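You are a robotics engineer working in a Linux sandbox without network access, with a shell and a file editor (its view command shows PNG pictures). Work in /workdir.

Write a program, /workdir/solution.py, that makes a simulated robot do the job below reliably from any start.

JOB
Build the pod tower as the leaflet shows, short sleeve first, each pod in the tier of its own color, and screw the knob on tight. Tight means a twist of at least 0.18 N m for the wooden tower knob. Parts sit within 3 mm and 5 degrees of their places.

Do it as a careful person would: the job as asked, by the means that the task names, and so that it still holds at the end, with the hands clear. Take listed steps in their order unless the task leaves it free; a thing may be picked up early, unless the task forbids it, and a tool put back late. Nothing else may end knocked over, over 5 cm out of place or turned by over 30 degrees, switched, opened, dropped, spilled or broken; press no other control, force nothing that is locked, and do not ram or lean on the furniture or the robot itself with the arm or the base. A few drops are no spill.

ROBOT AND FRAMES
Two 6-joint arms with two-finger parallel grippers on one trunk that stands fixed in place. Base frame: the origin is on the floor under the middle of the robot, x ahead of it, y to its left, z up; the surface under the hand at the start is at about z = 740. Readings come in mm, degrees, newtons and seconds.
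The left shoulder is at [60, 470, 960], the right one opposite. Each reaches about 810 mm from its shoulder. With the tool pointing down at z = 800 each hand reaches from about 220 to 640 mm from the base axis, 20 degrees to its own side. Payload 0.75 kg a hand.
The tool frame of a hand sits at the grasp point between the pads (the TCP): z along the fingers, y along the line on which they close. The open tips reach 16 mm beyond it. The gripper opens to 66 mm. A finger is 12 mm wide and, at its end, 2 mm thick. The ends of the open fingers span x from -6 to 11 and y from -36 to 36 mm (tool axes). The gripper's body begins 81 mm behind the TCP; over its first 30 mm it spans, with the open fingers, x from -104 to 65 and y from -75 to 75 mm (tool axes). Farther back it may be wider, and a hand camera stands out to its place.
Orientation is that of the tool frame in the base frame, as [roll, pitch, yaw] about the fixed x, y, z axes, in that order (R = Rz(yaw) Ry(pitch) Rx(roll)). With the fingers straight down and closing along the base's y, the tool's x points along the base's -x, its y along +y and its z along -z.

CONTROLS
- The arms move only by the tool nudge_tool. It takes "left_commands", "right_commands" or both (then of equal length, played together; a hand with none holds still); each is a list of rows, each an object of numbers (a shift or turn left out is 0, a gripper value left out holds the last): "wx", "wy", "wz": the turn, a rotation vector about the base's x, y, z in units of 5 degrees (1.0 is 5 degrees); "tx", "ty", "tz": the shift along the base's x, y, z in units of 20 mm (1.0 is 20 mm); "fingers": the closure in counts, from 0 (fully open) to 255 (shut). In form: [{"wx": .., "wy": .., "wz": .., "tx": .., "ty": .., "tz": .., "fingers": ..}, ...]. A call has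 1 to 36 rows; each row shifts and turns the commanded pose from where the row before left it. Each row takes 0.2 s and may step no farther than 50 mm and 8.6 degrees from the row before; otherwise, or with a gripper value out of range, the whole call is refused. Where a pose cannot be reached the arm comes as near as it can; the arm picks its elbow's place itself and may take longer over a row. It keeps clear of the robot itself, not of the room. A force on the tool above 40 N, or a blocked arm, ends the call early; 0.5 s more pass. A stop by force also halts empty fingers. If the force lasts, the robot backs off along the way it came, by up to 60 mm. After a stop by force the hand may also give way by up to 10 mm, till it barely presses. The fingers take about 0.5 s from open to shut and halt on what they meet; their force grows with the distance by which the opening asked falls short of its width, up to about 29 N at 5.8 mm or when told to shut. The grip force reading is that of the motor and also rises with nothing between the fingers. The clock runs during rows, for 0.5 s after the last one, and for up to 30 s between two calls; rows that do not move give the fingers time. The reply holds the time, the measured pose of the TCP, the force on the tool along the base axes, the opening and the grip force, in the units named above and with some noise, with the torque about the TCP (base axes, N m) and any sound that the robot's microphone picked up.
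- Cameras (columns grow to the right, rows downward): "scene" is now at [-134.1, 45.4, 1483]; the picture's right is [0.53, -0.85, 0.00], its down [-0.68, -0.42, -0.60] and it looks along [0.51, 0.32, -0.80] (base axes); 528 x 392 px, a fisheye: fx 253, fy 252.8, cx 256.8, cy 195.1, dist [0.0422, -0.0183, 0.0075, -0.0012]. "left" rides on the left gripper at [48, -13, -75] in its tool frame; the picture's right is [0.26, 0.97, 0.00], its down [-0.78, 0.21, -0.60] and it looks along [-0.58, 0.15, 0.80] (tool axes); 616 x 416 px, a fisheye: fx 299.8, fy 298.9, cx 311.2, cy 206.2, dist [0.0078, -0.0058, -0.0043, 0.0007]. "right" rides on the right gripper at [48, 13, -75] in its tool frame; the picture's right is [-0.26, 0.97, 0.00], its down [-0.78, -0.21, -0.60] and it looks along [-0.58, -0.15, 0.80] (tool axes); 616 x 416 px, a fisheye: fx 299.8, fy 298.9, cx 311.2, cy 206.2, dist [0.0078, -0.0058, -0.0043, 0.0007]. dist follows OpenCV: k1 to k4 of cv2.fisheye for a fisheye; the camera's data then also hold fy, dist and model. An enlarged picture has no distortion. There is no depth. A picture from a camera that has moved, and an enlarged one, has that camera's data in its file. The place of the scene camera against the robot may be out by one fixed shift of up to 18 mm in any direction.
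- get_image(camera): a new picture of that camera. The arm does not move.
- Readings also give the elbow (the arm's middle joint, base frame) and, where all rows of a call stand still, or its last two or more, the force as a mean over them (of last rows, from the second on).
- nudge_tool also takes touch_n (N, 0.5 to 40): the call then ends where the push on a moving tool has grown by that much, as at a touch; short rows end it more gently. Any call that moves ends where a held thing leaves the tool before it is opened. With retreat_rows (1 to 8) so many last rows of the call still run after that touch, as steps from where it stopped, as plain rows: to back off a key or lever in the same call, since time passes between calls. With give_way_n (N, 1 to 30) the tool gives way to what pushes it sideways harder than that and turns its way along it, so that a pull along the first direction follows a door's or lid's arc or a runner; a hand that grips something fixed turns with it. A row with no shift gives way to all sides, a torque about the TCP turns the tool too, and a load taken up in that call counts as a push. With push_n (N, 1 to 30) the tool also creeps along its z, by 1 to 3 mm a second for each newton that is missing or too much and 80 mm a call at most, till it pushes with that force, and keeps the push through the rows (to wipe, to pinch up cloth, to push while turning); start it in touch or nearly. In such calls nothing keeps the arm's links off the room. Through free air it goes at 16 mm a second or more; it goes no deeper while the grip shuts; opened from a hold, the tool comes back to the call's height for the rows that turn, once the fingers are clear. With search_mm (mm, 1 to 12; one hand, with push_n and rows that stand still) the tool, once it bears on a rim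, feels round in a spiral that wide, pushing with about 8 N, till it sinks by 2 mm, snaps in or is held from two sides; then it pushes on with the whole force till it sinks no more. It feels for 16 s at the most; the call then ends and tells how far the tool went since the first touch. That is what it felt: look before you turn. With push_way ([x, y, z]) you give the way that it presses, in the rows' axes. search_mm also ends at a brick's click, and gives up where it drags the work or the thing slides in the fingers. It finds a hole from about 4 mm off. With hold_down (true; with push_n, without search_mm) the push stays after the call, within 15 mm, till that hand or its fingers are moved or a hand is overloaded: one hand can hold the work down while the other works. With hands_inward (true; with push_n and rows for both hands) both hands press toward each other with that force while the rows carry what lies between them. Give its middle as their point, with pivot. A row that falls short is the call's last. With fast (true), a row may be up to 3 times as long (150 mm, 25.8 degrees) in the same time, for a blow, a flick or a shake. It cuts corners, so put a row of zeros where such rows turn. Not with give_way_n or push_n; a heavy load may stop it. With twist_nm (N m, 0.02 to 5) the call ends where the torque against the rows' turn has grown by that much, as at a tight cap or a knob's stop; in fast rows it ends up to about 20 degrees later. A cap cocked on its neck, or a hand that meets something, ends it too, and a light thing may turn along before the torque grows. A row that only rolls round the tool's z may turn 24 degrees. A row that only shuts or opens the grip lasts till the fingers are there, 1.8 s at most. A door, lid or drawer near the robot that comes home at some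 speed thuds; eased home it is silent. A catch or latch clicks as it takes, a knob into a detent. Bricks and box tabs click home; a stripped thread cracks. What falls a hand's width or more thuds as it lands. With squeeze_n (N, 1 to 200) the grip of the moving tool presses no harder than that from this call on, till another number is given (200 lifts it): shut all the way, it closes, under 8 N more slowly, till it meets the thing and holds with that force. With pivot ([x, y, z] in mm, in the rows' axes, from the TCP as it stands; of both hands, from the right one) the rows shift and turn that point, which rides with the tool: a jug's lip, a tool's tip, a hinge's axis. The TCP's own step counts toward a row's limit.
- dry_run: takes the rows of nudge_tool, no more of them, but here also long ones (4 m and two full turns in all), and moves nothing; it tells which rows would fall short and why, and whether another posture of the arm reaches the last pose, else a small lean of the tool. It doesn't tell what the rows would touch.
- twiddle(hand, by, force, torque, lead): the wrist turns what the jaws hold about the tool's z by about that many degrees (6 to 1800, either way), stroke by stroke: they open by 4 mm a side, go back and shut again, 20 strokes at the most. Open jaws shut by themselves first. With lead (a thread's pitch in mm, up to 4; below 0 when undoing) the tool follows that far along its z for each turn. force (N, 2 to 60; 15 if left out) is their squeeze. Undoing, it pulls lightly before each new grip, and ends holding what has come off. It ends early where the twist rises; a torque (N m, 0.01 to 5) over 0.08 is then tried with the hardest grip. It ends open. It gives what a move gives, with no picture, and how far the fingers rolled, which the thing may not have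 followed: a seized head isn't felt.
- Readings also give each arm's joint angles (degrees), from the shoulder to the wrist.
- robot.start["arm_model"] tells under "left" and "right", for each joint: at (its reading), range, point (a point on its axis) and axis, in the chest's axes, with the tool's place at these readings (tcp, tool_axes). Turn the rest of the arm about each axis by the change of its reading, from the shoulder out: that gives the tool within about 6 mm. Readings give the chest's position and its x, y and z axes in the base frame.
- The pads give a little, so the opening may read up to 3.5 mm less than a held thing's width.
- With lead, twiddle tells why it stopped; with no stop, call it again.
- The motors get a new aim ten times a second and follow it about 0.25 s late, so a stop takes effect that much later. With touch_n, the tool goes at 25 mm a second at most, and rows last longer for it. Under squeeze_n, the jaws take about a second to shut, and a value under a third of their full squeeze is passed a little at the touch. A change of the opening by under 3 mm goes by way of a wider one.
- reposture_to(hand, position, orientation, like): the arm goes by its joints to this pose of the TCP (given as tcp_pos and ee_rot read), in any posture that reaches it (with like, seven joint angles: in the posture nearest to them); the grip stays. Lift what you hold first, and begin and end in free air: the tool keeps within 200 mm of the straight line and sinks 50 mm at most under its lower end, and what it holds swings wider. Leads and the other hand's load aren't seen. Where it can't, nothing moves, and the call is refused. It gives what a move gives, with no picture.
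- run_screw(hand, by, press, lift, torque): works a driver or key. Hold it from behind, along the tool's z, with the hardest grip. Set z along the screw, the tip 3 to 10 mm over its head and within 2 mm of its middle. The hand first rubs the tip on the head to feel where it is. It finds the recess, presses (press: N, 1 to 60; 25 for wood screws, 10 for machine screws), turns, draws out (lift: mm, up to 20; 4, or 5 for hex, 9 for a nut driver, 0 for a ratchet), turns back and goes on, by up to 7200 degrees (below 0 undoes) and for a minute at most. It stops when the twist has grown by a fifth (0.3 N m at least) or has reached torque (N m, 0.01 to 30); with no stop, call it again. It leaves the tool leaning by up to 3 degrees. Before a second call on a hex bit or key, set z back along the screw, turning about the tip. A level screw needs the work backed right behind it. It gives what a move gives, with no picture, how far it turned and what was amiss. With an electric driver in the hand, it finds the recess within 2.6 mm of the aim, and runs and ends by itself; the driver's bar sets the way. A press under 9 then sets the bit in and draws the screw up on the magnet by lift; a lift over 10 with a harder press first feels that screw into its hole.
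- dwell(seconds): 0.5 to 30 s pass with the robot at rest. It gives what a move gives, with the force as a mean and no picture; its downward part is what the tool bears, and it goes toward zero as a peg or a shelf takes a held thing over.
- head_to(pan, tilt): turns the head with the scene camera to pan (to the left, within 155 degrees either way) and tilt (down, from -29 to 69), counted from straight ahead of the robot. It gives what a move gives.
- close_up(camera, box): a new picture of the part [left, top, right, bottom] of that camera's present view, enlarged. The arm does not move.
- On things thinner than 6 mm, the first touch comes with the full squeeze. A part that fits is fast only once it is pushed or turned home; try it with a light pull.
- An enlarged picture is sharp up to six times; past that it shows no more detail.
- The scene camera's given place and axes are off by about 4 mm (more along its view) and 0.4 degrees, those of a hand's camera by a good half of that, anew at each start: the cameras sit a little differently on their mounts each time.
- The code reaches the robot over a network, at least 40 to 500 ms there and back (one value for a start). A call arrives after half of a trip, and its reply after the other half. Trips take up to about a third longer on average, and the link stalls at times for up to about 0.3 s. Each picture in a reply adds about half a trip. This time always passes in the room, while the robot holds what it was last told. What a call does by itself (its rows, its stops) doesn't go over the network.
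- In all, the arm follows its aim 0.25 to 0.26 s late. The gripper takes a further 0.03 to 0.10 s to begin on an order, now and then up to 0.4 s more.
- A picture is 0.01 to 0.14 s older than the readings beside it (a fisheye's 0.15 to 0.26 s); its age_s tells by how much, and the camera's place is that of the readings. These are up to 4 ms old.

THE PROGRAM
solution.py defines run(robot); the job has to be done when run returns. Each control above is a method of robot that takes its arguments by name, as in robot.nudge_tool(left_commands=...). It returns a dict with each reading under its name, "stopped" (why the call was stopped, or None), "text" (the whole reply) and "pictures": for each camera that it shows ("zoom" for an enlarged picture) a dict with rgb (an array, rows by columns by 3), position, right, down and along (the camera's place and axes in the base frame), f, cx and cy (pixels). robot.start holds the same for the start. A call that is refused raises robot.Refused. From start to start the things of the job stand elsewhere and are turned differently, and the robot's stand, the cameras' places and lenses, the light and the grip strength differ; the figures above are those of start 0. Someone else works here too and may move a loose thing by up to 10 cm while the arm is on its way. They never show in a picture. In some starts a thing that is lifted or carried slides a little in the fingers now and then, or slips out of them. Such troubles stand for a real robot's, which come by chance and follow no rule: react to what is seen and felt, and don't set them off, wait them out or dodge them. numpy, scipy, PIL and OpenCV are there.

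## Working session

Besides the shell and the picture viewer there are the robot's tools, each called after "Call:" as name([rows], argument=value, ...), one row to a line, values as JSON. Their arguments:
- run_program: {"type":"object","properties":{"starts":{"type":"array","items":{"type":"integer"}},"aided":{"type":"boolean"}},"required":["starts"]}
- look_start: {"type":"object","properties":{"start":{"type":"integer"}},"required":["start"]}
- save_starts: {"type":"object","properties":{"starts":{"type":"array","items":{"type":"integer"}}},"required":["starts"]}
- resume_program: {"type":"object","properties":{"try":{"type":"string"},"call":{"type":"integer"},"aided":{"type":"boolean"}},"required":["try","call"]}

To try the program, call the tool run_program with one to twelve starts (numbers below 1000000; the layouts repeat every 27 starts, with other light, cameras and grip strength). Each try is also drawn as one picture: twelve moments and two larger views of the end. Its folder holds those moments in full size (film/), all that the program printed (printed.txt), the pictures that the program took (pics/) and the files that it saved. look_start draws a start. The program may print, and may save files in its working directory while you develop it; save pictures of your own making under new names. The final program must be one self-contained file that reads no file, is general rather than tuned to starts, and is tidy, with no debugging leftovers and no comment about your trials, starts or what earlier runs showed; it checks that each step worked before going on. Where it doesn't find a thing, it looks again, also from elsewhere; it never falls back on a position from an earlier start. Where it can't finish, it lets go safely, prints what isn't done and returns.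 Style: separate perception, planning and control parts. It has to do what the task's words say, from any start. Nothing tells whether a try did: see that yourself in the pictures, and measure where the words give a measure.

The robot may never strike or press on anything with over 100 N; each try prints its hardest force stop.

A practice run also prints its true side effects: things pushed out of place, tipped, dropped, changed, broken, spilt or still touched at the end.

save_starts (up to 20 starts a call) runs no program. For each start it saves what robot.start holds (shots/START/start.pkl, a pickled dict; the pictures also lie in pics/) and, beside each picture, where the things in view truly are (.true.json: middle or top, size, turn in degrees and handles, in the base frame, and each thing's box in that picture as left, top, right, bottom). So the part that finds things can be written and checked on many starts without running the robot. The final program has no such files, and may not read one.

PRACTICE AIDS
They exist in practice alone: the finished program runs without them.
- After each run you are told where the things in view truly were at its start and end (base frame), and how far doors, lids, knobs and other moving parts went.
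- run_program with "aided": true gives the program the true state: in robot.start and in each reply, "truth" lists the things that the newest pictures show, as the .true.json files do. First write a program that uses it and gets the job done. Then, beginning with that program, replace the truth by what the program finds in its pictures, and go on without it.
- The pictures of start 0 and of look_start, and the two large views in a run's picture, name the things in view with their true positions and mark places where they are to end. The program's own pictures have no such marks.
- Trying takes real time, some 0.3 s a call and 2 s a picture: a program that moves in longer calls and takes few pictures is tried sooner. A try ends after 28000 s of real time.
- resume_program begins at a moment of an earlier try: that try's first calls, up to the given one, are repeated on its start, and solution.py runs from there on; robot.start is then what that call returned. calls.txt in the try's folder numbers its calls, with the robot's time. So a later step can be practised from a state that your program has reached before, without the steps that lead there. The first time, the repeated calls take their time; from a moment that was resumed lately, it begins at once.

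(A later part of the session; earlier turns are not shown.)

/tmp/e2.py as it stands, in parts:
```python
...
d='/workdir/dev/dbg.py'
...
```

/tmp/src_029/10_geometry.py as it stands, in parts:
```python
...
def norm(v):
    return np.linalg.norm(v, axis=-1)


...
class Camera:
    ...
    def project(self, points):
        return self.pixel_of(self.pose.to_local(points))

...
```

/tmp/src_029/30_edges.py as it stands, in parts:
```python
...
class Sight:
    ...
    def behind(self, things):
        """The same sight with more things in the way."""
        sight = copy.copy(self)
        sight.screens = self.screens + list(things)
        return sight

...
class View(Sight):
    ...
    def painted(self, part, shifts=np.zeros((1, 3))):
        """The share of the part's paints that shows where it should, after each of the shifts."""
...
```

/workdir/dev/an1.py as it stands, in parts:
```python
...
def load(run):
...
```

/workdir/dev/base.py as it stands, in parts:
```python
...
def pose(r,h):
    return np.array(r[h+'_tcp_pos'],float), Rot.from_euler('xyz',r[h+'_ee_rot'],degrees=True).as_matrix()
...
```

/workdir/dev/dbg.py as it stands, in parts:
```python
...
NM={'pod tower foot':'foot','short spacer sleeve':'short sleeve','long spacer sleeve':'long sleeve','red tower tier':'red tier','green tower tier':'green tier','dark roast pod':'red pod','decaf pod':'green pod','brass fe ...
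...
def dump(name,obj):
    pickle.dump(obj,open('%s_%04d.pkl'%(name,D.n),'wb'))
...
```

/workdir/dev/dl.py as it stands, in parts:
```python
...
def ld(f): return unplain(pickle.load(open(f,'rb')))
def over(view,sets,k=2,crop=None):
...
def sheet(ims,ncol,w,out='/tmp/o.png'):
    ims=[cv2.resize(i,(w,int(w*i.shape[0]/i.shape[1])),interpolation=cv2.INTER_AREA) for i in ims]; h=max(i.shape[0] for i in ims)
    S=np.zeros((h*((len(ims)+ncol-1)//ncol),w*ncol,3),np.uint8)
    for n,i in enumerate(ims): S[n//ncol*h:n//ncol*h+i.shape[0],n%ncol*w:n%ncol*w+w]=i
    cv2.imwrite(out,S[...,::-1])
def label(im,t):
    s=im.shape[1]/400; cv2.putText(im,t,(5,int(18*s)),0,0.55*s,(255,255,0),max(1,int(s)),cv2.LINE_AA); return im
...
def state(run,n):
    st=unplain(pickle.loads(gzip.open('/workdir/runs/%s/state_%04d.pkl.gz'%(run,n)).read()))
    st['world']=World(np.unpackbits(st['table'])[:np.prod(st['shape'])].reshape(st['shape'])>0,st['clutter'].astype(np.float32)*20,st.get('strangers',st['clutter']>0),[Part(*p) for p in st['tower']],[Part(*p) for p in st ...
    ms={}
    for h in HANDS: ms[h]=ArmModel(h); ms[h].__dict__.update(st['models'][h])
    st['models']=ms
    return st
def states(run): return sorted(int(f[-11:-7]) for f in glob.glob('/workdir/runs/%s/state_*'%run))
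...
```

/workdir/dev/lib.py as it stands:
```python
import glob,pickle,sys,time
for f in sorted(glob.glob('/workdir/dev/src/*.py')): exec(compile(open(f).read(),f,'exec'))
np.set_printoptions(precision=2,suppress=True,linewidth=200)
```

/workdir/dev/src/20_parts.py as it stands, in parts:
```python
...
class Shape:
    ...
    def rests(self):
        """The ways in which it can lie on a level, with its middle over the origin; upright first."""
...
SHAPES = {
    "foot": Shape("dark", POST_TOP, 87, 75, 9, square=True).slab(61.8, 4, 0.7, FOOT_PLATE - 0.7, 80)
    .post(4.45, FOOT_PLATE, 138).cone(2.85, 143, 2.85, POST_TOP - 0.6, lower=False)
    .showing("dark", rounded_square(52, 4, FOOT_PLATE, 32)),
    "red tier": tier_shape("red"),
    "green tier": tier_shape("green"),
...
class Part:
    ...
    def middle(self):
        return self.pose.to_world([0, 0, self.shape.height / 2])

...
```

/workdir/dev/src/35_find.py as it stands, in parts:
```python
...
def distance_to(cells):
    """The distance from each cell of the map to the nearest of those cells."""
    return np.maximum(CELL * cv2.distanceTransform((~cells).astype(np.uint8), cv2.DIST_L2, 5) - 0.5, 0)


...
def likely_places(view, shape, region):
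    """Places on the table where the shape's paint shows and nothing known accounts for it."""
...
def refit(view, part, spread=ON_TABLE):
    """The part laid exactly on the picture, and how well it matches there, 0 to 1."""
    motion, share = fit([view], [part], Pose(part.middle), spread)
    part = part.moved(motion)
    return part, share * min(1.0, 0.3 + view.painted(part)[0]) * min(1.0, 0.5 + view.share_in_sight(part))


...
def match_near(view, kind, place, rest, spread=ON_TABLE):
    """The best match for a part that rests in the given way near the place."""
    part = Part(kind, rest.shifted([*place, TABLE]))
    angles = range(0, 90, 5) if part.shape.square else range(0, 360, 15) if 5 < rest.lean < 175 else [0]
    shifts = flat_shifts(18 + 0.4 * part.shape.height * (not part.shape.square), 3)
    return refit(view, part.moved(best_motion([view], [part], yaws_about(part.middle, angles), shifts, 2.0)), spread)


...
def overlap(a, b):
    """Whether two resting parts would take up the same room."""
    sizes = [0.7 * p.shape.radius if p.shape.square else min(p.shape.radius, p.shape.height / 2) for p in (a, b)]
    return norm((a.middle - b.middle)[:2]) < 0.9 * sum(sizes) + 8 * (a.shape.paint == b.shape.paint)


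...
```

```bash
cd /workdir; free -m; for s in 100 101 102 103 104 105 106 107; do echo "== $s"; tail -1 runs/030_start$s/log.txt | cut -c1-150; ls runs/030_start$s/case_* 2>/dev/null | wc -l; done; grep -h -E "FUMBLE|UNKNOWN|find_stray|STAGE|slipped" runs/030_start10[0-3]/log.txt | cut -c1-220
```

```text
               total        used        free      shared  buff/cache   available
Mem:            3984         361        3218          13         633        3623
Swap:              0           0           0
== 100
 370  1520 END real 5079 cpu 2234 mem 1019
10
== 101
 399  1160 END real 1790 cpu 270 mem 577
4
== 102
 520  1310 END real 3042 cpu 529 mem 964
4
== 103
 559  1520 END real 2869 cpu 376 mem 541
3
== 104
 608  1502 END real 3104 cpu 411 mem 556
8
== 105
 232   740 inspect [1080.   402.8]
6
== 106
 383   966   inspect [281.9 258.5]
0
== 107
 338   905   find_stray  => 0.00 long sleeve@[ 506.8 -127.9  773.1] err [119.2  51.1  32.3] lean 70.0/90 places 2 (6s)
4
  50   151 STAGE 1
  62   182 FUMBLE over red tier@[601.6 167.7 740. ] from [568.1 187.9 809.3]
  64   184 SETBACK the green pod slipped out of the fingers
  68   189 UNKNOWN [('decaf pod', [533.0, 258.0, 761.0], 77)]
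  74   209   find_stray  => 0.42 green pod@[533.2 241.6 758.4] err [-8.1  3.4  2.4] lean 76.9/77 places 3 (10s)
  80   232   find_stray  => 0.03 green pod@[417.9 370.  757.4] err [ 48.7 127.8  14.7] lean 28.9/0 places 1 (6s)
  92   263 FUMBLE over green pod@[ 504.2 -404.8  740. ] from [ 508.5 -424.9  848.9]
  94   266 SETBACK the red pod slipped out of the fingers
  98   272 UNKNOWN [('dark roast pod', [519.0, -478.0, 782.0], 76), ('decaf pod', [533.0, 258.0, 761.0], 77)]
 104   294   find_stray  => 0.23 green pod@[ 309.1 -150.4  787.5] err [-110.3   59.6   12.2] lean 127.1/0 places 1 (5s)
 111   320   find_stray  => 0.31 green pod@[ 537.2 -469.7  775.9] err [ 13.9 -64.2  -0.7] lean 131.7/0 places 4 (13s)
 123   356 FUMBLE over long sleeve@[372.4  19.5 740. ] from [368.7  18.9 870.2]
 125   358 SETBACK the red pod slipped out of the fingers
 129   363 UNKNOWN [('dark roast pod', [170.0, 20.0, 69.0], 3), ('dark roast pod', [519.0, -478.0, 782.0], 76), ('decaf pod', [533.0, 258.0, 761.0], 77)]
 135   383   find_stray  => 0.11 green pod@[412.1 215.  757.1] err [ 18.4 -29.7   2.5] lean 70.3/0 places 1 (5s)
 135   383   find_stray  => 0.11 red pod@[412.1 215.  757.1] err [-185.6  -92.7    2.5] lean 70.3/0 places 1 (4s)
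 149   420 FUMBLE over red tier@[601.6 167.7 740. ] from [592.1 219.  831.3]
 151   422 SETBACK the long sleeve slipped out of the fingers
 155   427 UNKNOWN [('dark roast pod', [519.0, -478.0, 782.0], 76), ('long spacer sleeve', [598.0, 218.0, 773.0], 0), ('decaf pod', [533.0, 258.0, 761.0], 77)]
 162   461   find_stray  => 0.16 green pod@[577.9 204.8 813.4] err [ 27.7 -53.6  38.7] lean 128.5/77 places 5 (24s)
 162   461   find_stray  => 0.68 long sleeve@[590.  218.8 746.1] err [-8.1  0.5  0.1] lean 0.7/0 places 5 (13s)
 168   510   find_stray  => 0.02 green pod@[384.2  60.7 752. ] err [   7.4 -186.9    7.3] lean 38.2/0 places 1 (6s)
 180   543 FUMBLE over ferrule@[409.8 -37.4 740. ] from [400.8 -38.4 856.7]
 182   545 SETBACK the red tier slipped out of the fingers
 186   551 UNKNOWN [('red tower tier', [402.0, -32.0, 764.0], 8), ('dark roast pod', [519.0, -478.0, 782.0], 76), ('long spacer sleeve', [344.0, 67.0, 750.0], 90), ('decaf pod', [533.0, 258.0, 761.0], 77), ('brass ferrul
 194   591   find_stray  => 0.44 ferrule@[303.2 -27.8 866.8] err [-106.8    8.2  121.1] lean 86.6/0 places 8 (16s)
 194   591   find_stray  => 0.13 green pod@[365.4 -38.9 755.3] err [-70.4 202.1   6. ] lean 54.6/0 places 8 (43s)
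 194   591   find_stray  => 0.52 long sleeve@[359.7  -2.7 809.8] err [-11.2 -71.9  60.6] lean 88.1/90 places 8 (22s)
 194   591   find_stray  => 0.90 red tier@[398.  -33.8 752.1] err [-5.6 -1.5 -0. ] yaw 0.8 lean 8.0/8 places 8 (208s)
 202   646   find_stray  => 0.22 ferrule@[604.1 255.5 746.6] err [189.  289.2   6.1] lean 24.3/0 places 6 (8s)
 202   646   find_stray  => 0.33 green pod@[542.  255.9 826.9] err [ -6.5 -15.8  58.5] lean 109.5/77 places 6 (25s)
 202   646   find_stray  => 0.36 long sleeve@[583.5 226.  763.9] err [231.6 182.8  23.9] lean 68.3/90 places 6 (13s)
 219   712 UNKNOWN [('red tower tier', [402.0, -32.0, 764.0], 8), ('dark roast pod', [519.0, -478.0, 782.0], 76), ('dark roast pod', [278.0, 539.0, 1033.0], 27), ('long spacer sleeve', [344.0, 67.0, 750.0], 90), ('decaf 
 225   741   find_stray  => 0.39 green pod@[498.4 279.8 791.7] err [-17.8  35.9  32.2] lean 86.0/77 places 7 (36s)
 225   741   find_stray  => 0.27 long sleeve@[516.1 278.2 765.9] err [177.2 234.4  28.8] lean 61.5/90 places 7 (17s)
 225   741   find_stray  => 0.35 red pod@[498.4 279.8 791.7] err [ 12.2 -99.1 -42.8] lean 86.0/21 places 7 (29s)
 225   741   find_stray  => 0.23 red tier@[508.9 322.1 800.4] err [112.4 347.1  44.4] yaw 20.3 lean 47.8/8 places 7 (171s)
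 232   798   find_stray  => 0.11 green pod@[129.2 602.7 798.6] err [-241.8  366.4   15.3] lean 165.6/0 places 3 (19s)
 232   798   find_stray  => 0.49 long sleeve@[161.3 595.5 766.8] err [-198.2  527.7   38.9] lean 35.0/90 places 3 (10s)
 232   798   find_stray  => 0.11 red pod@[129.2 602.7 798.6] err [-273.8   64.4 -229.7] lean 165.6/20 places 3 (18s)
 232   798   find_stray  => 0.31 red tier@[129.5 579.1 785.4] err [-281.4  611.    29.4] yaw -12.6 lean 48.3/8 places 3 (78s)
 257   912 FUMBLE over red pod@[421.7 120.  740. ] from [435.7 103.3 938. ]
 259   914 SETBACK the green pod slipped out of the fingers
 263   920 UNKNOWN [('red tower tier', [402.0, -32.0, 764.0], 8), ('dark roast pod', [519.0, -478.0, 782.0], 76), ('long spacer sleeve', [344.0, 67.0, 750.0], 90), ('decaf pod', [512.0, 7.0, 776.0], 180), ('decaf pod', [
 269   953   find_stray  => 0.47 ferrule@[493.6  20.4 755.7] err [79.8 54.  14.8] lean 33.1/0 places 10 (16s)
 269   953   find_stray  => 0.80 green pod@[506.    7.  800.9] err [-5.5  0.   2.9] lean 178.7/180 places 10 (44s)
 269   953   find_stray  => 0.53 long sleeve@[424.9  17.9 823.2] err [101.8 -40.4  87.9] lean 57.0/90 places 10 (21s)
 269   953   find_stray  => 0.39 red tier@[471.6  -9.5 825.5] err [72.9 18.9 72.4] yaw 33.7 lean 24.1/8 places 10 (211s)
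 275  1004   find_stray  => 0.36 ferrule@[332.9 274.2 771.5] err [-89.  310.3  26.5] lean 80.4/0 places 2 (5s)
 275  1004   find_stray  => 0.12 green pod@[367.3 237.6 784.4] err [-187.3  -20.2   27.9] lean 78.3/77 places 2 (12s)
 275  1004   find_stray  => 0.45 long sleeve@[375.5 248.5 778.3] err [  5.  181.4  33.1] lean 79.6/90 places 2 (7s)
 275  1004   find_stray  => 0.30 red tier@[348.7 215.5 783.1] err [-63.2 247.5  25.8] yaw -15.6 lean 56.1/8 places 2 (56s)
 288  1063 FUMBLE over green tier@[ 614.1 -164.7  740. ] from [ 567.  -207.6  800.9]
 290  1066 SETBACK the knob slipped out of the fingers
 294  1074 UNKNOWN [('red tower tier', [402.0, -32.0, 764.0], 8), ('dark roast pod', [519.0, -478.0, 782.0], 76), ('long spacer sleeve', [344.0, 67.0, 750.0], 90), ('decaf pod', [533.0, 258.0, 761.0], 77), ('wooden tower
 300  1113   find_stray  => 0.24 green pod@[ 544.7 -176.8  791.6] err [127.1  50.3  11.7] lean 144.5/0 places 5 (16s)
 300  1113   find_stray  => 0.48 knob@[ 571.1 -206.7  749.5] err [-4.1  0.1  0.7] lean 64.7/67 places 5 (14s)
 300  1113   find_stray  => 0.33 long sleeve@[ 530.6 -179.7  819.9] err [ 184.5 -226.9   88.1] lean 47.5/90 places 5 (8s)
 300  1113   find_stray  => 0.38 red tier@[ 504.6 -187.8  812.1] err [ 110.9 -151.6   55.6] yaw -11.6 lean 51.2/8 places 5 (78s)
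 306  1159   find_stray  => 0.08 green pod@[ 578.3 -302.5  771.4] err [ 69.  118.2  23.6] lean 49.8/0 places 3 (13s)
 306  1159   find_stray  => 0.09 knob@[ 561.9 -298.2  791.8] err [-42.3 -92.7  41. ] lean 72.5/67 places 3 (12s)
 306  1159   find_stray  => 0.20 long sleeve@[ 548.5 -318.9  776.9] err [ 202.7 -363.3   41.5] lean 57.1/90 places 3 (7s)
 306  1159   find_stray  => 0.22 red tier@[ 570.7 -289.4  791.7] err [ 167.9 -249.    36.2] yaw 11.0 lean 45.2/8 places 3 (66s)
 319  1221 FUMBLE over short sleeve@[ 391.7 -122.   740. ] from [ 402.3 -133.1  904.7]
 321  1224 SETBACK the green pod slipped out of the fingers
 325  1231 UNKNOWN [('red tower tier', [402.0, -32.0, 764.0], 8), ('dark roast pod', [519.0, -478.0, 782.0], 76), ('long spacer sleeve', [344.0, 67.0, 750.0], 90), ('decaf pod', [533.0, 258.0, 761.0], 77), ('wooden tower
 331  1272   find_stray  => 0.06 green pod@[ 391.4 -182.   781.5] err [-126.5 -172.9   19.3] lean 51.1/180 places 2 (10s)
 331  1272   find_stray  => 0.18 knob@[ 391.  -173.9  781.6] err [-200.3   36.9   38.6] lean 40.2/67 places 2 (8s)
 331  1272   find_stray  => 0.21 long sleeve@[ 397.1 -186.7  773.7] err [  44.9 -233.9   40.1] lean 52.5/90 places 2 (5s)
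 331  1272   find_stray  => 0.23 red tier@[ 408.8 -159.4  791.5] err [   8.9 -118.8   35.6] yaw -18.9 lean 47.5/8 places 2 (44s)
 337  1313   find_stray  => 0.17 green pod@[ 543.2 -340.9  790.1] err [-27.6  29.7   8. ] lean 155.8/180 places 3 (11s)
 337  1313   find_stray  => 0.15 knob@[ 547.7 -323.6  749.7] err [ -45.3 -130.8    8.6] lean 29.2/67 places 3 (10s)
 337  1313   find_stray  => 0.34 long sleeve@[ 517.9 -306.9  778.3] err [ 190.7 -394.2   22.4] lean 102.6/90 places 3 (6s)
 337  1313   find_stray  => 0.10 red tier@[ 515.7 -287.8  796.5] err [ 122.6 -254.8   40.5] yaw 34.5 lean 48.2/8 places 3 (60s)
 349  1371 FUMBLE over red tier@[400.3 -32.  752.1] from [ 397.6  -58.4 1053.5]
 351  1374 SETBACK the short sleeve slipped out of the fingers
 355  1379 UNKNOWN [('red tower tier', [400.0, -33.0, 763.0], 8), ('dark roast pod', [519.0, -478.0, 782.0], 76), ('long spacer sleeve', [344.0, 67.0, 750.0], 90), ('decaf pod', [533.0, 258.0, 761.0], 77), ('wooden tower
 361  1418   find_stray  => 0.20 green pod@[404.8 -43.4 835.6] err [-123.8  -53.5   73.6] lean 50.2/180 places 10 (41s)
 361  1418   find_stray  => 0.24 knob@[408.6 -50.2 828.9] err [-194.2  154.    81.9] lean 58.0/67 places 10 (35s)
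 361  1418   find_stray  => 0.53 long sleeve@[450.  -54.9 734.7] err [ 125.1 -112.2    1.1] lean 52.4/90 places 10 (21s)
 361  1418   find_stray  => 0.45 red tier@[401.6 -31.4 849.8] err [11.5  4.8 92.9] yaw -30.1 lean 59.6/8 places 10 (209s)
 369  1482   find_stray  => 0.27 green pod@[283.5 -80.2 812.1] err [-208.3  -87.2   44.8] lean 66.9/180 places 4 (18s)
 369  1482   find_stray  => 0.22 knob@[319.9 -86.2 818.8] err [-275.5  125.5   52.2] lean 128.6/67 places 4 (14s)
 369  1482   find_stray  => 0.40 long sleeve@[283.8 -74.3 810.5] err [ -35.4 -141.3   71.2] lean 66.5/90 places 4 (9s)
 369  1482   find_stray  => 0.50 red tier@[279.3 -27.1 797.7] err [-110.3    6.    40.7] yaw -19.5 lean 59.9/8 places 4 (94s)
  53   193 STAGE 3
 218   568 FUMBLE over red tier@[364.3  72.4 782. ] from [324.4  25.4 839.1]
 220   571 SETBACK the green pod slipped out of the fingers
 225   581 UNKNOWN []
 236   615 FUMBLE over foot@[364.4  72.6 740. ] from [298.6  29.6 962.6]
 238   617 SETBACK the long sleeve slipped out of the fingers
 242   623 UNKNOWN [('long spacer sleeve', [-250.0, -219.0, 15.0], 90)]
 250   652 FUMBLE over red tier@[364.6  72.5 782. ] from [340.2 118.6 838.4]
 252   655 SETBACK the green pod slipped out of the fingers
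 256   660 UNKNOWN [('long spacer sleeve', [-250.0, -219.0, 15.0], 90), ('decaf pod', [353.0, 115.0, 798.0], 36)]
 263   690   find_stray  => 0.15 green pod@[541.7 390.5 821.6] err [207.4 -22.7  38.5] lean 164.3/0 places 4 (19s)
 275   741 FUMBLE over knob@[319.4 219.8 740. ] from [304.6 219.2 863.5]
 277   744 SETBACK the red pod slipped out of the fingers
 281   751 UNKNOWN [('dark roast pod', [-359.0, 601.0, 26.0], 77), ('long spacer sleeve', [-250.0, -219.0, 15.0], 90)]
 287   773   find_stray  => 0.07 red pod@[391.7 335.2 765.2] err [34.5 40.3 18. ] lean 47.7/0 places 1 (7s)
 293   793   find_stray  => 0.35 red pod@[371.  331.9 813. ] err [ 6.  12.4 33.4] lean 143.3/0 places 3 (13s)
 307   838 FUMBLE over foot@[364.6  72.3 740. ] from [403.7  42.  981.8]
 309   841 SETBACK the knob slipped out of the fingers
 313   848 UNKNOWN [('long spacer sleeve', [-250.0, -219.0, 15.0], 90), ('wooden tower knob', [404.0, 42.0, 805.0], 0)]
 323   878 FUMBLE over green pod@[ 383.5 -299.   740. ] from [ 382.7 -294.1  823.1]
 325   880 SETBACK the red pod slipped out of the fingers
 330   891 UNKNOWN [('dark roast pod', [381.0, -298.0, 806.0], 0), ('long spacer sleeve', [-250.0, -219.0, 15.0], 90), ('decaf pod', [382.0, -302.0, 762.0], 0), ('wooden tower knob', [404.0, 42.0, 805.0], 0)]
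 336   920   find_stray  => 0.28 green pod@[ 382.  -295.2  784.1] err [-0.3  6.6 44.1] lean 1.1/0 places 3 (16s)
 336   920   find_stray  => 0.94 red pod@[ 382.  -295.2  784.1] err [0.7 2.6 0.1] lean 1.1/0 places 3 (16s)
 343   973   find_stray  => 0.06 green pod@[457.  -58.4 767.2] err [157.7 -46.   19.4] lean 49.8/0 places 1 (6s)
 357  1016 FUMBLE over green pod@[328.8 420.7 740. ] from [327.8 423.1 834. ]
 359  1019 SETBACK the red pod slipped out of the fingers
 363  1026 UNKNOWN [('dark roast pod', [330.0, 424.0, 806.0], 0), ('long spacer sleeve', [-250.0, -219.0, 15.0], 90), ('decaf pod', [331.0, 417.0, 762.0], 0), ('wooden tower knob', [404.0, 42.0, 805.0], 0)]
 369  1055   find_stray  => 0.27 green pod@[327.1 424.7 784.5] err [-4.2  7.9 44.5] lean 0.8/0 places 4 (23s)
 369  1055   find_stray  => 0.87 red pod@[327.1 424.7 784.5] err [-3.2  0.9  0.5] lean 0.8/0 places 4 (22s)
 375  1106   find_stray  => 0.01 green pod@[474.6 391.2 785.8] err [159.1 -12.8  15. ] lean 113.7/0 places 2 (15s)
 387  1150 FUMBLE over foot@[364.   72.4 740. ] from [337.3  89.8 976.1]
 389  1154 SETBACK the green tier slipped out of the fingers
  55   179 STAGE 7
 161   407   SETBACK the short sleeve slipped out of the fingers
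 202   491   SETBACK the red tier slipped out of the fingers
 340   777 FUMBLE over foot@[373.7 -71.2 740. ] from [318.  -32.9 856.9]
 342   780 SETBACK the green pod slipped out of the fingers
 346   785 UNKNOWN [('decaf pod', [78.0, 102.0, 160.0], 77)]
 352   808   find_stray  => 0.00 green pod@[421.4 245.6 764.8] err [  57.8 -122.4   15.9] lean 53.6/0 places 1 (8s)
 358   827   find_stray  => 0.27 green pod@[319.5 -29.7 807.3] err [-154.  235.   32.] lean 127.2/0 places 2 (12s)
 381   885 UNKNOWN []
 388   906 UNKNOWN []
 396   935 FUMBLE over foot@[373.2 -71.4 740. ] from [325.2 -17.3 930.4]
 398   937 SETBACK the long sleeve slipped out of the fingers
 402   942 UNKNOWN [('long spacer sleeve', [338.0, 27.0, 750.0], 90)]
 419   982 FUMBLE over red pod@[331.5 -48.4 759. ] from [336. -34. 973.]
 421   984 SETBACK the green pod slipped out of the fingers
 425   992 UNKNOWN [('long spacer sleeve', [338.0, 27.0, 750.0], 90)]
 433  1026 FUMBLE over foot@[373.7 -71.5 740. ] from [406.5 -88.2 961.8]
 435  1029 SETBACK the green tier slipped out of the fingers
 439  1033 UNKNOWN [('long spacer sleeve', [338.0, 27.0, 750.0], 90), ('green tower tier', [513.0, -133.0, 759.0], 7)]
 445  1058   find_stray  => 0.79 green tier@[ 510.4 -130.9  748.4] err [-1.2  2.   1.3] yaw 0.2 lean 6.8/7 places 9 (246s)
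 457  1110 FUMBLE over ferrule@[ 460.2 -359.1  740. ] from [ 455.8 -370.4  923.5]
 459  1112 SETBACK the knob slipped out of the fingers
 463  1117 UNKNOWN [('long spacer sleeve', [338.0, 27.0, 750.0], 90)]
 474  1142 FUMBLE over red tier@[373.3 -71.5 782. ] from [313.5 -18.6 963. ]
 476  1145 SETBACK the green pod slipped out of the fingers
 480  1152 UNKNOWN [('long spacer sleeve', [338.0, 27.0, 750.0], 90), ('decaf pod', [128.0, 116.0, 66.0], 77)]
 486  1179   find_stray  => 0.02 green pod@[322.9  67.7 783.1] err [-315.7  -36.8   12.5] lean 115.9/77 places 1 (6s)
 492  1209   find_stray  => 0.26 green pod@[320.2 -29.8 810.2] err [-327.  -160.1   37.3] lean 122.8/77 places 2 (11s)
 504  1251 FUMBLE over short sleeve@[374.1 -71.8 754. ] from [386.2 -79.6 967.7]
 506  1254 SETBACK the green pod slipped out of the fingers
 510  1259 UNKNOWN [('long spacer sleeve', [338.0, 27.0, 750.0], 90), ('decaf pod', [269.0, -357.0, 26.0], 77)]
 516  1284   find_stray  => 0.01 green pod@[ 598.4 -279.7  751.7] err [ -50.5 -376.6    2.5] lean 57.6/77 places 2 (9s)
  51   177 STAGE 9
 457  1146 FUMBLE over red pod@[335.9 -50.1 759. ] from [344.  -32.1 918.6]
 459  1149 SETBACK the ferrule slipped out of the fingers
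 463  1155 UNKNOWN [('brass ferrule', [346.0, -32.0, 868.0], 5)]
 472  1189 FUMBLE over foot@[363.4 -90.4 740. ] from [ 378.4 -125.3  942.2]
 474  1192 SETBACK the knob slipped out of the fingers
 478  1196 UNKNOWN [('brass ferrule', [346.0, -32.0, 868.0], 5), ('wooden tower knob', [491.0, -168.0, 755.0], 71)]
 485  1234   find_stray  => 0.53 knob@[ 380.9 -139.1  874.3] err [-107.2   32.2  102.9] lean 165.0/71 places 2 (10s)
 493  1274   find_stray  => 0.00 knob@[ 381.8 -300.6  769.2] err [ -96.8 -122.1   19.4] lean 72.2/71 places 1 (8s)
 504  1305 UNKNOWN [('brass ferrule', [346.0, -32.0, 868.0], 5)]
 515  1330 FUMBLE over green pod@[293.1 153.8 740. ] from [279.1 166.3 876.5]
 517  1333 SETBACK the green pod slipped out of the fingers
 521  1338 UNKNOWN [('decaf pod', [195.0, 259.0, 760.0], 129)]
 528  1365   find_stray  => 0.06 green pod@[323.6 255.1 809.7] err [ 30.7 108.4  26.8] lean 161.3/0 places 1 (7s)
 534  1392   find_stray  => 0.77 green pod@[186.8 274.6 773. ] err [-1.2  0.7  0.5] lean 127.9/129 places 3 (19s)
 546  1445 FUMBLE over red tier@[362.6 -90.  782. ] from [ 411.4 -124.8  922.2]
 548  1448 SETBACK the green pod slipped out of the fingers
 552  1454 UNKNOWN [('decaf pod', [417.0, -116.0, 890.0], 4), ('decaf pod', [111.0, 431.0, 27.0], 180)]
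 558  1485   find_stray  => 0.16 green pod@[ 496.8 -141.8  786.4] err [ 76.7 -22.  -82.1] lean 13.0/4 places 7 (31s)
```

```bash
cd /workdir; cat > /tmp/t4.py <<'E'
exec(open('/workdir/dev/dl.py').read())
import gc
# table of all stored stray looks: which true unknown part is near the places
rows=[]
for f in sorted(glob.glob('runs/030_*/case_*.pkl')):
    c=pickle.load(open(f,'rb')); seen=[]
    for k,(views,kind,places,r) in enumerate(c['cases']):
        near=[t for t in c['news'] if NM[t['name']]==kind and norm(places-np.array(t['centre'])).min()<45]
        out='/tmp/cs/%s_%s_%d.pkl'%(f.split('/')[1][-3:],f[-8:-4],k)
        os.makedirs('/tmp/cs',exist_ok=True)
        if near or r[1]>0.44:
            t=near[0] if near else None
            pickle.dump(dict(views=views,kind=kind,places=places,r=r,t=t,before=c['before'],after=c['after']),open(out,'wb'))
            print(out[8:-4],kind,len(places),'%.2f'%r[1],t and (t['centre'],t['tilt']))
E
python /tmp/t4.py
```

```text
100_0080_0 green pod 3 0.42 ([533.0, 258.0, 761.0], 77)
100_0168_1 long sleeve 5 0.68 ([598.0, 218.0, 773.0], 0)
100_0202_0 ferrule 8 0.44 ([416.0, -36.0, 746.0], 0)
100_0202_2 long sleeve 8 0.52 None
100_0202_3 red tier 8 0.90 ([402.0, -32.0, 764.0], 8)
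100_0232_5 long sleeve 3 0.49 None
100_0275_0 ferrule 10 0.47 None
100_0275_1 green pod 10 0.80 ([512.0, 7.0, 776.0], 180)
100_0275_2 long sleeve 10 0.53 None
100_0275_6 long sleeve 2 0.45 None
100_0306_1 knob 5 0.48 ([589.0, -200.0, 756.0], 67)
100_0369_2 long sleeve 10 0.53 None
100_0369_3 red tier 10 0.45 None
100_0369_7 red tier 4 0.50 None
101_0343_0 green pod 3 0.28 ([382.0, -302.0, 762.0], 0)
101_0343_1 red pod 3 0.94 ([381.0, -298.0, 806.0], 0)
101_0375_1 red pod 4 0.87 ([330.0, 424.0, 806.0], 0)
102_0445_0 green tier 9 0.79 ([513.0, -133.0, 759.0], 7)
103_0493_0 knob 2 0.53 None
103_0534_1 green pod 3 0.77 ([195.0, 259.0, 760.0], 129)
104_0417_0 green pod 2 0.29 ([322.0, 75.0, 887.0], 77)
104_0468_0 ferrule 4 0.70 ([280.0, 54.0, 753.0], 90)
104_0541_0 green pod 3 0.35 ([326.0, 67.0, 887.0], 77)
104_0565_0 green pod 3 0.80 ([325.0, 69.0, 887.0], 77)
104_0593_0 green pod 7 0.81 ([402.0, 70.0, 887.0], 77)
105_0100_0 green tier 4 0.70 None
107_0259_0 green pod 2 0.79 ([515.0, -163.0, 768.0], 0)
107_0283_0 ferrule 1 0.52 ([522.0, 182.0, 753.0], 90)
107_0338_1 green tier 7 0.78 ([366.0, -186.0, 767.0], 14)
107_0338_2 long sleeve 7 0.31 ([368.0, -163.0, 750.0], 90)
```

```bash
cd /workdir; cat > /tmp/t5.py <<'E'
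exec(open('/workdir/dev/dl.py').read())
ims=[]
for n in sys.argv[1:]:
    c=ld('/tmp/cs/%s.pkl'%n); p=c['r'][0]
    for v in c['views']:
        try: im=over(v,[([p],(255,255,0))],3 if v is c['views'][0] else 1,25)
        except Exception as e: im=np.zeros((200,200,3),np.uint8)
        ims.append(label(cv2.resize(im,(300,300)),'%s %.2f p%.2f'%(n[:8],refit(v,p,(1.5,1.5,1.5,2,2,2))[1],v.painted(p)[0])))
sheet(ims,4,300)
E
python /tmp/t5.py 100_0080_0 100_0306_1 104_0417_0 104_0541_0 107_0283_0
```

```text
(no output)
```

View /tmp/o.png

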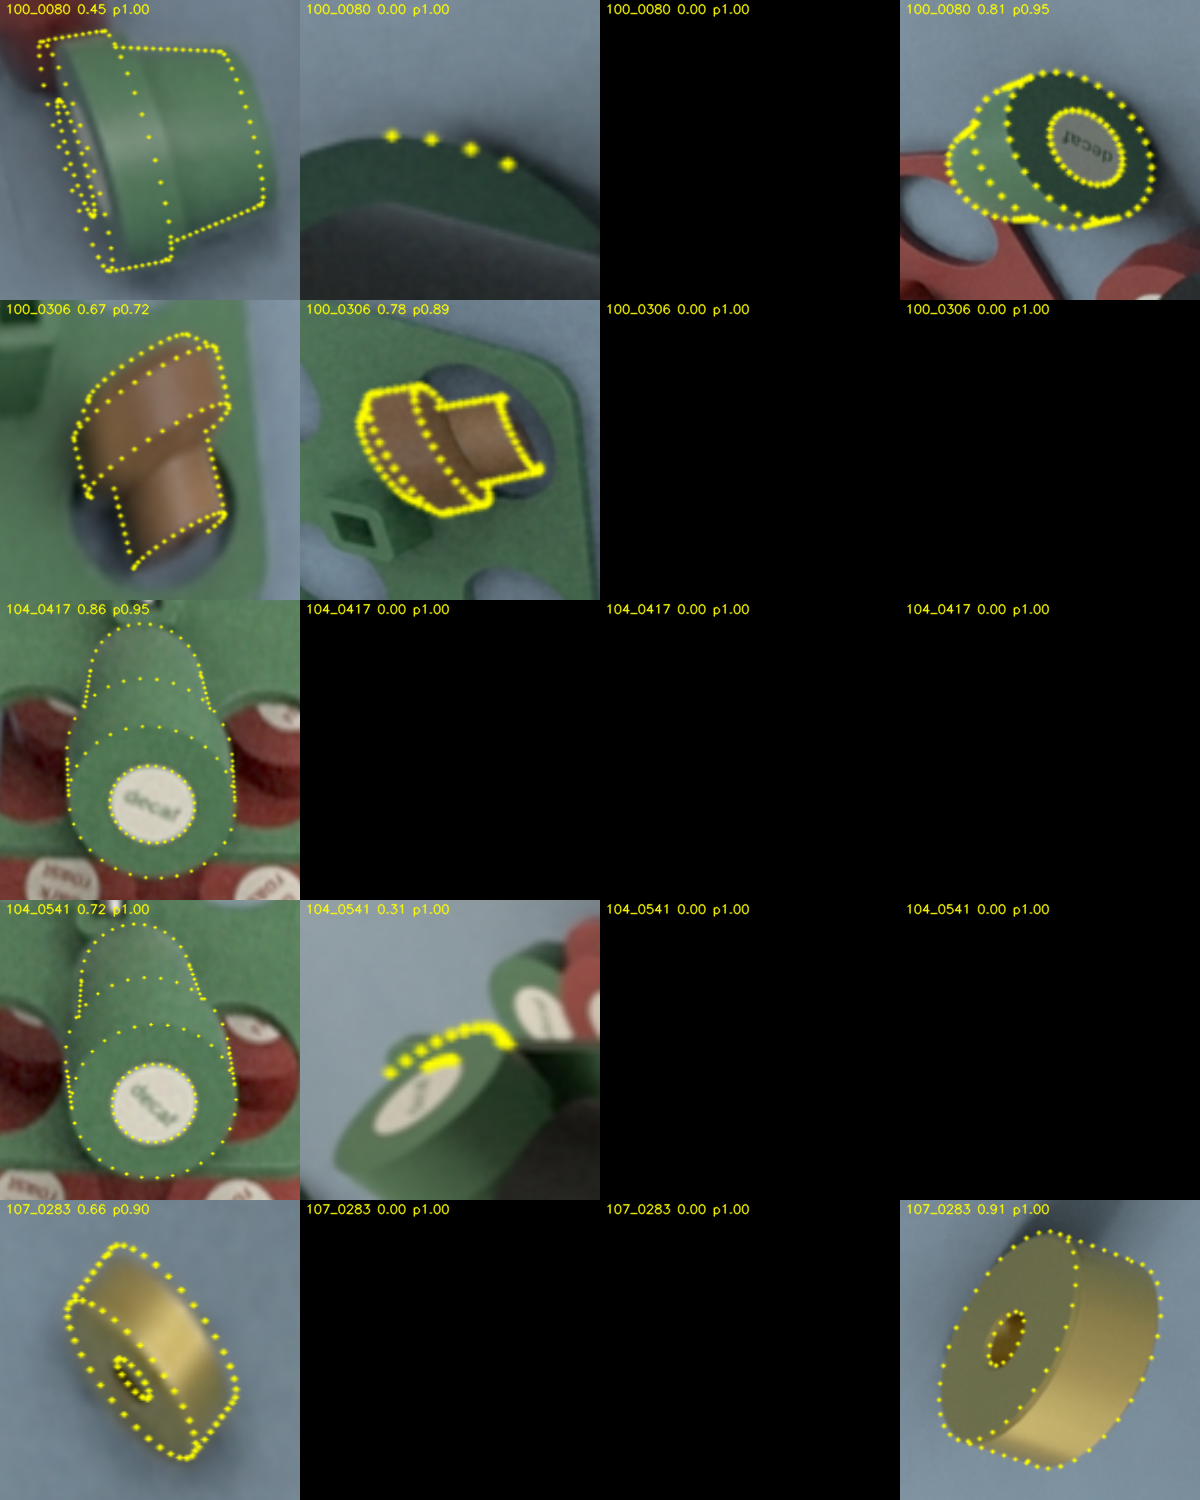

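```bash
cd /workdir; cat > /tmp/t6.py <<'E'
exec(open('/workdir/dev/dl.py').read())
ims=[]
for n in ['100_0080_0','104_0417_0','107_0283_0']:
    c=ld('/tmp/cs/%s.pkl'%n); p=c['r'][0]
    for v in c['views'][1:]:
        im=v.camera.rgb.copy(); u=v.camera.project(p.middle); cv2.circle(im,tuple(np.clip(u,-999,2999).astype(int).tolist()),12,(255,255,0),2)
        ims.append(label(cv2.resize(im,(300,300)),'%s %s'%(n[:8],u.round())))
    view,w=c['after']; s=view.behind(w.parts); sh=SHAPES[c['kind']]
    pl=likely_places(s,sh,distance_to(w.table)<15); print(n,c['t']['centre'],pl[:5].tolist())
    for q in pl:
        if norm(q-c['t']['centre'][:2])<40:
            for rest in sh.rests():
                r=match_near(s,c['kind'],q,rest); print('   rest %.0f'%rest.lean,r[0].middle,'%.2f'%r[1],'paint %.2f'%s.painted(r[0])[0],[o.kind for o in w.parts if overlap(r[0],o)])
sheet(ims,3,300)
E
python /tmp/t6.py
```

```text
100_0080_0 [533.0, 258.0, 761.0] [[520.0, 250.0], [825.0, 90.0], [795.0, -60.0], [735.0, -55.0], [505.0, -475.0]]
   rest 0 [526.5 251.6 762. ] 0.12 paint 0.16 []
   rest 75 [527.9 258.9 760.5] 0.29 paint 0.09 []
   rest 90 [526.2 257.7 762.8] 0.53 paint 0.83 []
   rest 180 [516.9 255.1 762. ] 0.34 paint 0.75 []
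104_0417_0 [322.0, 75.0, 887.0] [[775.0, -40.0], [835.0, -35.0], [805.0, 110.0], [455.0, -330.0], [545.0, -335.0]]
107_0283_0 [522.0, 182.0, 753.0] [[525.0, 180.0], [830.0, 20.0]]
   rest 0 [525.5 182.8 746. ] 0.41 paint 0.76 []
   rest 90 [522.  177.9 754. ] 0.38 paint 0.96 []
```

View /tmp/o.png

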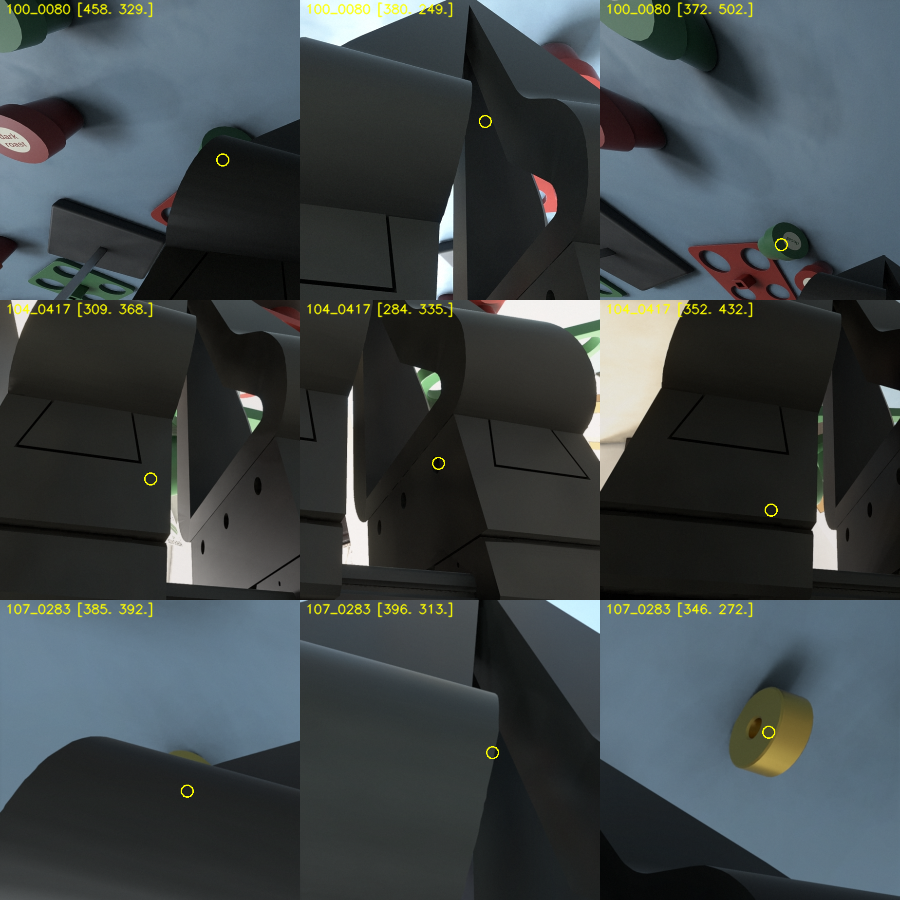

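```bash
cd /workdir; cat > /tmp/t7.py <<'E'
exec(open('/workdir/dev/dl.py').read())
# all fallen parts on the table in stored surveys
os.makedirs('/tmp/fs',exist_ok=True); k=0
for run in sorted(glob.glob('runs/030_*')):
    run=run[5:]; seen=[]
    for n in states(run):
        st=state(run,n)
        for t in st['truth']:
            kind=NM.get(t['name'])
            if kind and t.get('tilt',0)>20 and 745<t['centre'][2]<765 and not SHAPES[kind].square and all(norm(np.array(t['centre'])-s)>8 for s in seen):
                seen.append(np.array(t['centre']))
                fs=sorted(glob.glob('runs/%s/pics/*_zoom.png'%run),key=lambda f:int(os.path.basename(f).split('_')[0]))
                fs=[f for f in fs if json.load(open(f[:-4]+'.json'))['position'][2]>1400]
                print(run,n,kind,t['centre'],t['tilt'],[ (p.middle.round().tolist(),round(p.pose.lean)) for p in st['world'].loose if p.kind==kind and norm(p.middle-t['centre'])<25])
E
python /tmp/t7.py; cat > /tmp/t6.py <<'E'
exec(open('/workdir/dev/dl.py').read())
ims=[]
for n in ['100_0080_0','107_0283_0']:
    c=ld('/tmp/cs/%s.pkl'%n); p=c['r'][0]
    view,w=c['after']; s=view.behind(w.parts); sh=SHAPES[c['kind']]
    for q in likely_places(s,sh,distance_to(w.table)<15):
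        if norm(q-c['t']['centre'][:2])<40:
            for rest in sh.rests()[1:3]:
                r=match_near(s,c['kind'],q,rest); ims.append(label(cv2.resize(over(view,[([r[0]],(255,255,0))],5,30),(300,300)),'%.2f'%r[1]))
sheet(ims,3,300)
E
python /tmp/t6.py
```

```text
030_start100 68 green pod [533.0, 258.0, 761.0] 77 []
030_start100 186 long sleeve [344.0, 67.0, 750.0] 90 []
030_start100 294 knob [589.0, -200.0, 756.0] 67 []
030_start100 325 green pod [568.0, -362.0, 762.0] 180 [([564.0, -363.0, 762.0], 180)]
030_start100 355 short sleeve [376.0, -76.0, 750.0] 90 [([371.0, -77.0, 750.0], 90)]
030_start102 402 long sleeve [338.0, 27.0, 750.0] 90 []
030_start102 425 green pod [656.0, 114.0, 761.0] 77 [([654.0, 115.0, 761.0], 75)]
030_start102 463 knob [437.0, -388.0, 755.0] 71 [([437.0, -386.0, 756.0], 72)]
030_start103 105 knob [410.0, -22.0, 757.0] 180 [([399.0, -22.0, 757.0], 0)]
030_start103 142 knob [382.0, -281.0, 757.0] 180 [([380.0, -281.0, 757.0], 180)]
030_start103 206 knob [383.0, -338.0, 755.0] 71 [([380.0, -337.0, 756.0], 72)]
030_start103 478 knob [491.0, -168.0, 755.0] 71 []
030_start103 521 green pod [195.0, 259.0, 760.0] 129 []
030_start104 462 ferrule [280.0, 54.0, 753.0] 90 []
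030_start104 559 green pod [397.0, 251.0, 762.0] 180 [([395.0, 248.0, 762.0], 180)]
030_start105 64 long sleeve [455.0, 104.0, 750.0] 90 []
030_start105 80 red pod [437.0, -44.0, 761.0] 77 [([438.0, -46.0, 761.0], 75)]
030_start105 121 red pod [457.0, -58.0, 761.0] 77 [([457.0, -60.0, 761.0], 75)]
030_start105 121 green pod [557.0, 120.0, 761.0] 77 [([557.0, 119.0, 761.0], 75)]
030_start105 152 knob [367.0, 63.0, 757.0] 180 [([360.0, 61.0, 757.0], 0)]
030_start105 202 red pod [439.0, -136.0, 761.0] 77 [([439.0, -137.0, 761.0], 75)]
030_start105 232 red pod [509.0, -102.0, 761.0] 77 [([510.0, -103.0, 761.0], 75)]
030_start105 232 green pod [401.0, -147.0, 762.0] 180 [([400.0, -148.0, 762.0], 180)]
030_start106 61 red pod [455.0, 23.0, 761.0] 77 [([452.0, 27.0, 761.0], 75)]
030_start107 222 green pod [598.0, 168.0, 762.0] 180 [([597.0, 166.0, 762.0], 180)]
030_start107 237 long sleeve [368.0, -163.0, 750.0] 90 [([367.0, -164.0, 751.0], 90)]
030_start107 277 ferrule [522.0, 182.0, 753.0] 90 []
```

View /tmp/o.png

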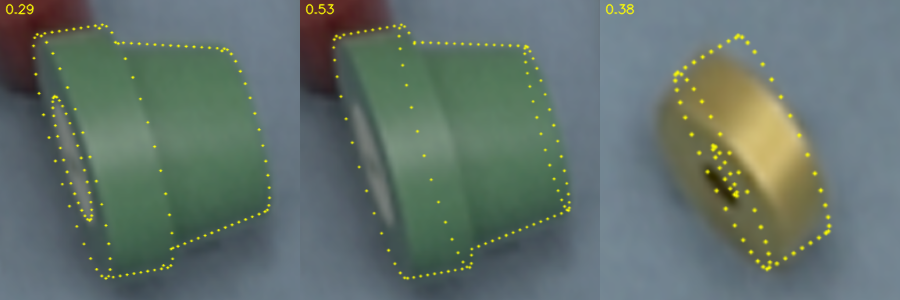

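```bash
cd /workdir; ls runs/030_start105/pics | head -12; ls runs/030_start105/pics | wc -l; sed -n '1,12p;60,66p' runs/030_start105/calls.txt 2>/dev/null | cut -c1-150; ls runs/030_start105 | head -30; ls runs/030_start100/pics | wc -l; sed -n '1,8p;62,70p' runs/030_start100/calls.txt | cut -c1-150; cat runs/030_start100/pics/010*.json | head -c 700
```

```text
000_left.json
000_left.png
000_right.json
000_right.png
000_scene.json
000_scene.png
001_left.json
001_left.png
002_right.json
002_right.png
009_scene.json
009_scene.png
210
case_0100.pkl
case_0134.pkl
case_0164.pkl
case_0175.pkl
case_0185.pkl
case_0214.pkl
log.txt
pics
printed.txt
solution.py
state_0048.pkl.gz
state_0064.pkl.gz
state_0080.pkl.gz
state_0094.pkl.gz
state_0104.pkl.gz
state_0121.pkl.gz
state_0138.pkl.gz
state_0152.pkl.gz
state_0168.pkl.gz
state_0175.pkl.gz
state_0178.pkl.gz
state_0185.pkl.gz
state_0188.pkl.gz
state_0202.pkl.gz
state_0218.pkl.gz
state_0232.pkl.gz
312
1 0.2 s get_image
2 0.5 s get_image
3 5.1 s nudge_tool
4 9.5 s nudge_tool
5 10.9 s head_to
6 12.2 s dwell
7 12.4 s get_image
8 12.8 s close_up
62 181.5 s nudge_tool
63 182.7 s nudge_tool
64 184.0 s nudge_tool
65 188.8 s nudge_tool
66 189.1 s close_up
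67 189.5 s close_up
68 189.9 s close_up
69 200.2 s nudge_tool
70 200.4 s close_up
{"position": [-115.3, 0.0, 1490.6], "right": [0.0005, -1.0, 0.0], "down": [-0.7432, -0.0004, -0.6691], "along": [0.6691, 0.0003, -0.7432], "f": 718.2, "cx": -100.7, "cy": 208.9, "age_s": 0.198}
```

```bash
cd /workdir; ls runs/030_start100/pics/*.png | sed 's/.*\///' | sed -n '1,50p' | tr '\n' ' '; grep -E "close_up|get_image" runs/030_start100/calls.txt | head -44 | awk '{printf "%s:%s ",$1,substr($4,1,1)}'
```

```text
000_left.png 000_right.png 000_scene.png 001_left.png 002_right.png 009_scene.png 010_zoom.png 011_zoom.png 012_zoom.png 015_left.png 017_left.png 020_left.png 023_left.png 026_left.png 028_left.png 032_left.png 035_left.png 039_right.png 042_right.png 046_right.png 049_right.png 051_right.png 055_right.png 061_right.png 064_zoom.png 065_zoom.png 066_zoom.png 070_left.png 085_zoom.png 086_zoom.png 087_zoom.png 090_zoom.png 092_zoom.png 094_zoom.png 097_zoom.png 099_zoom.png 101_zoom.png 104_zoom.png 105_zoom.png 106_zoom.png 109_right.png 120_zoom.png 121_zoom.png 122_zoom.png 124_zoom.png 127_zoom.png 129_zoom.png 133_zoom.png 135_zoom.png 137_zoom.png 1:g 2:g 7:g 8:c 9:c 10:c 12:g 14:g 16:g 18:g 20:g 22:g 25:g 27:g 30:g 32:g 35:g 37:g 39:g 42:g 46:g 48:c 49:c 50:c 53:g 66:c 67:c 68:c 70:c 72:c 74:c 76:c 78:c 80:c 82:c 83:c 84:c 87:g 96:c 97:c 98:c 100:c 102:c 104:c 
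```

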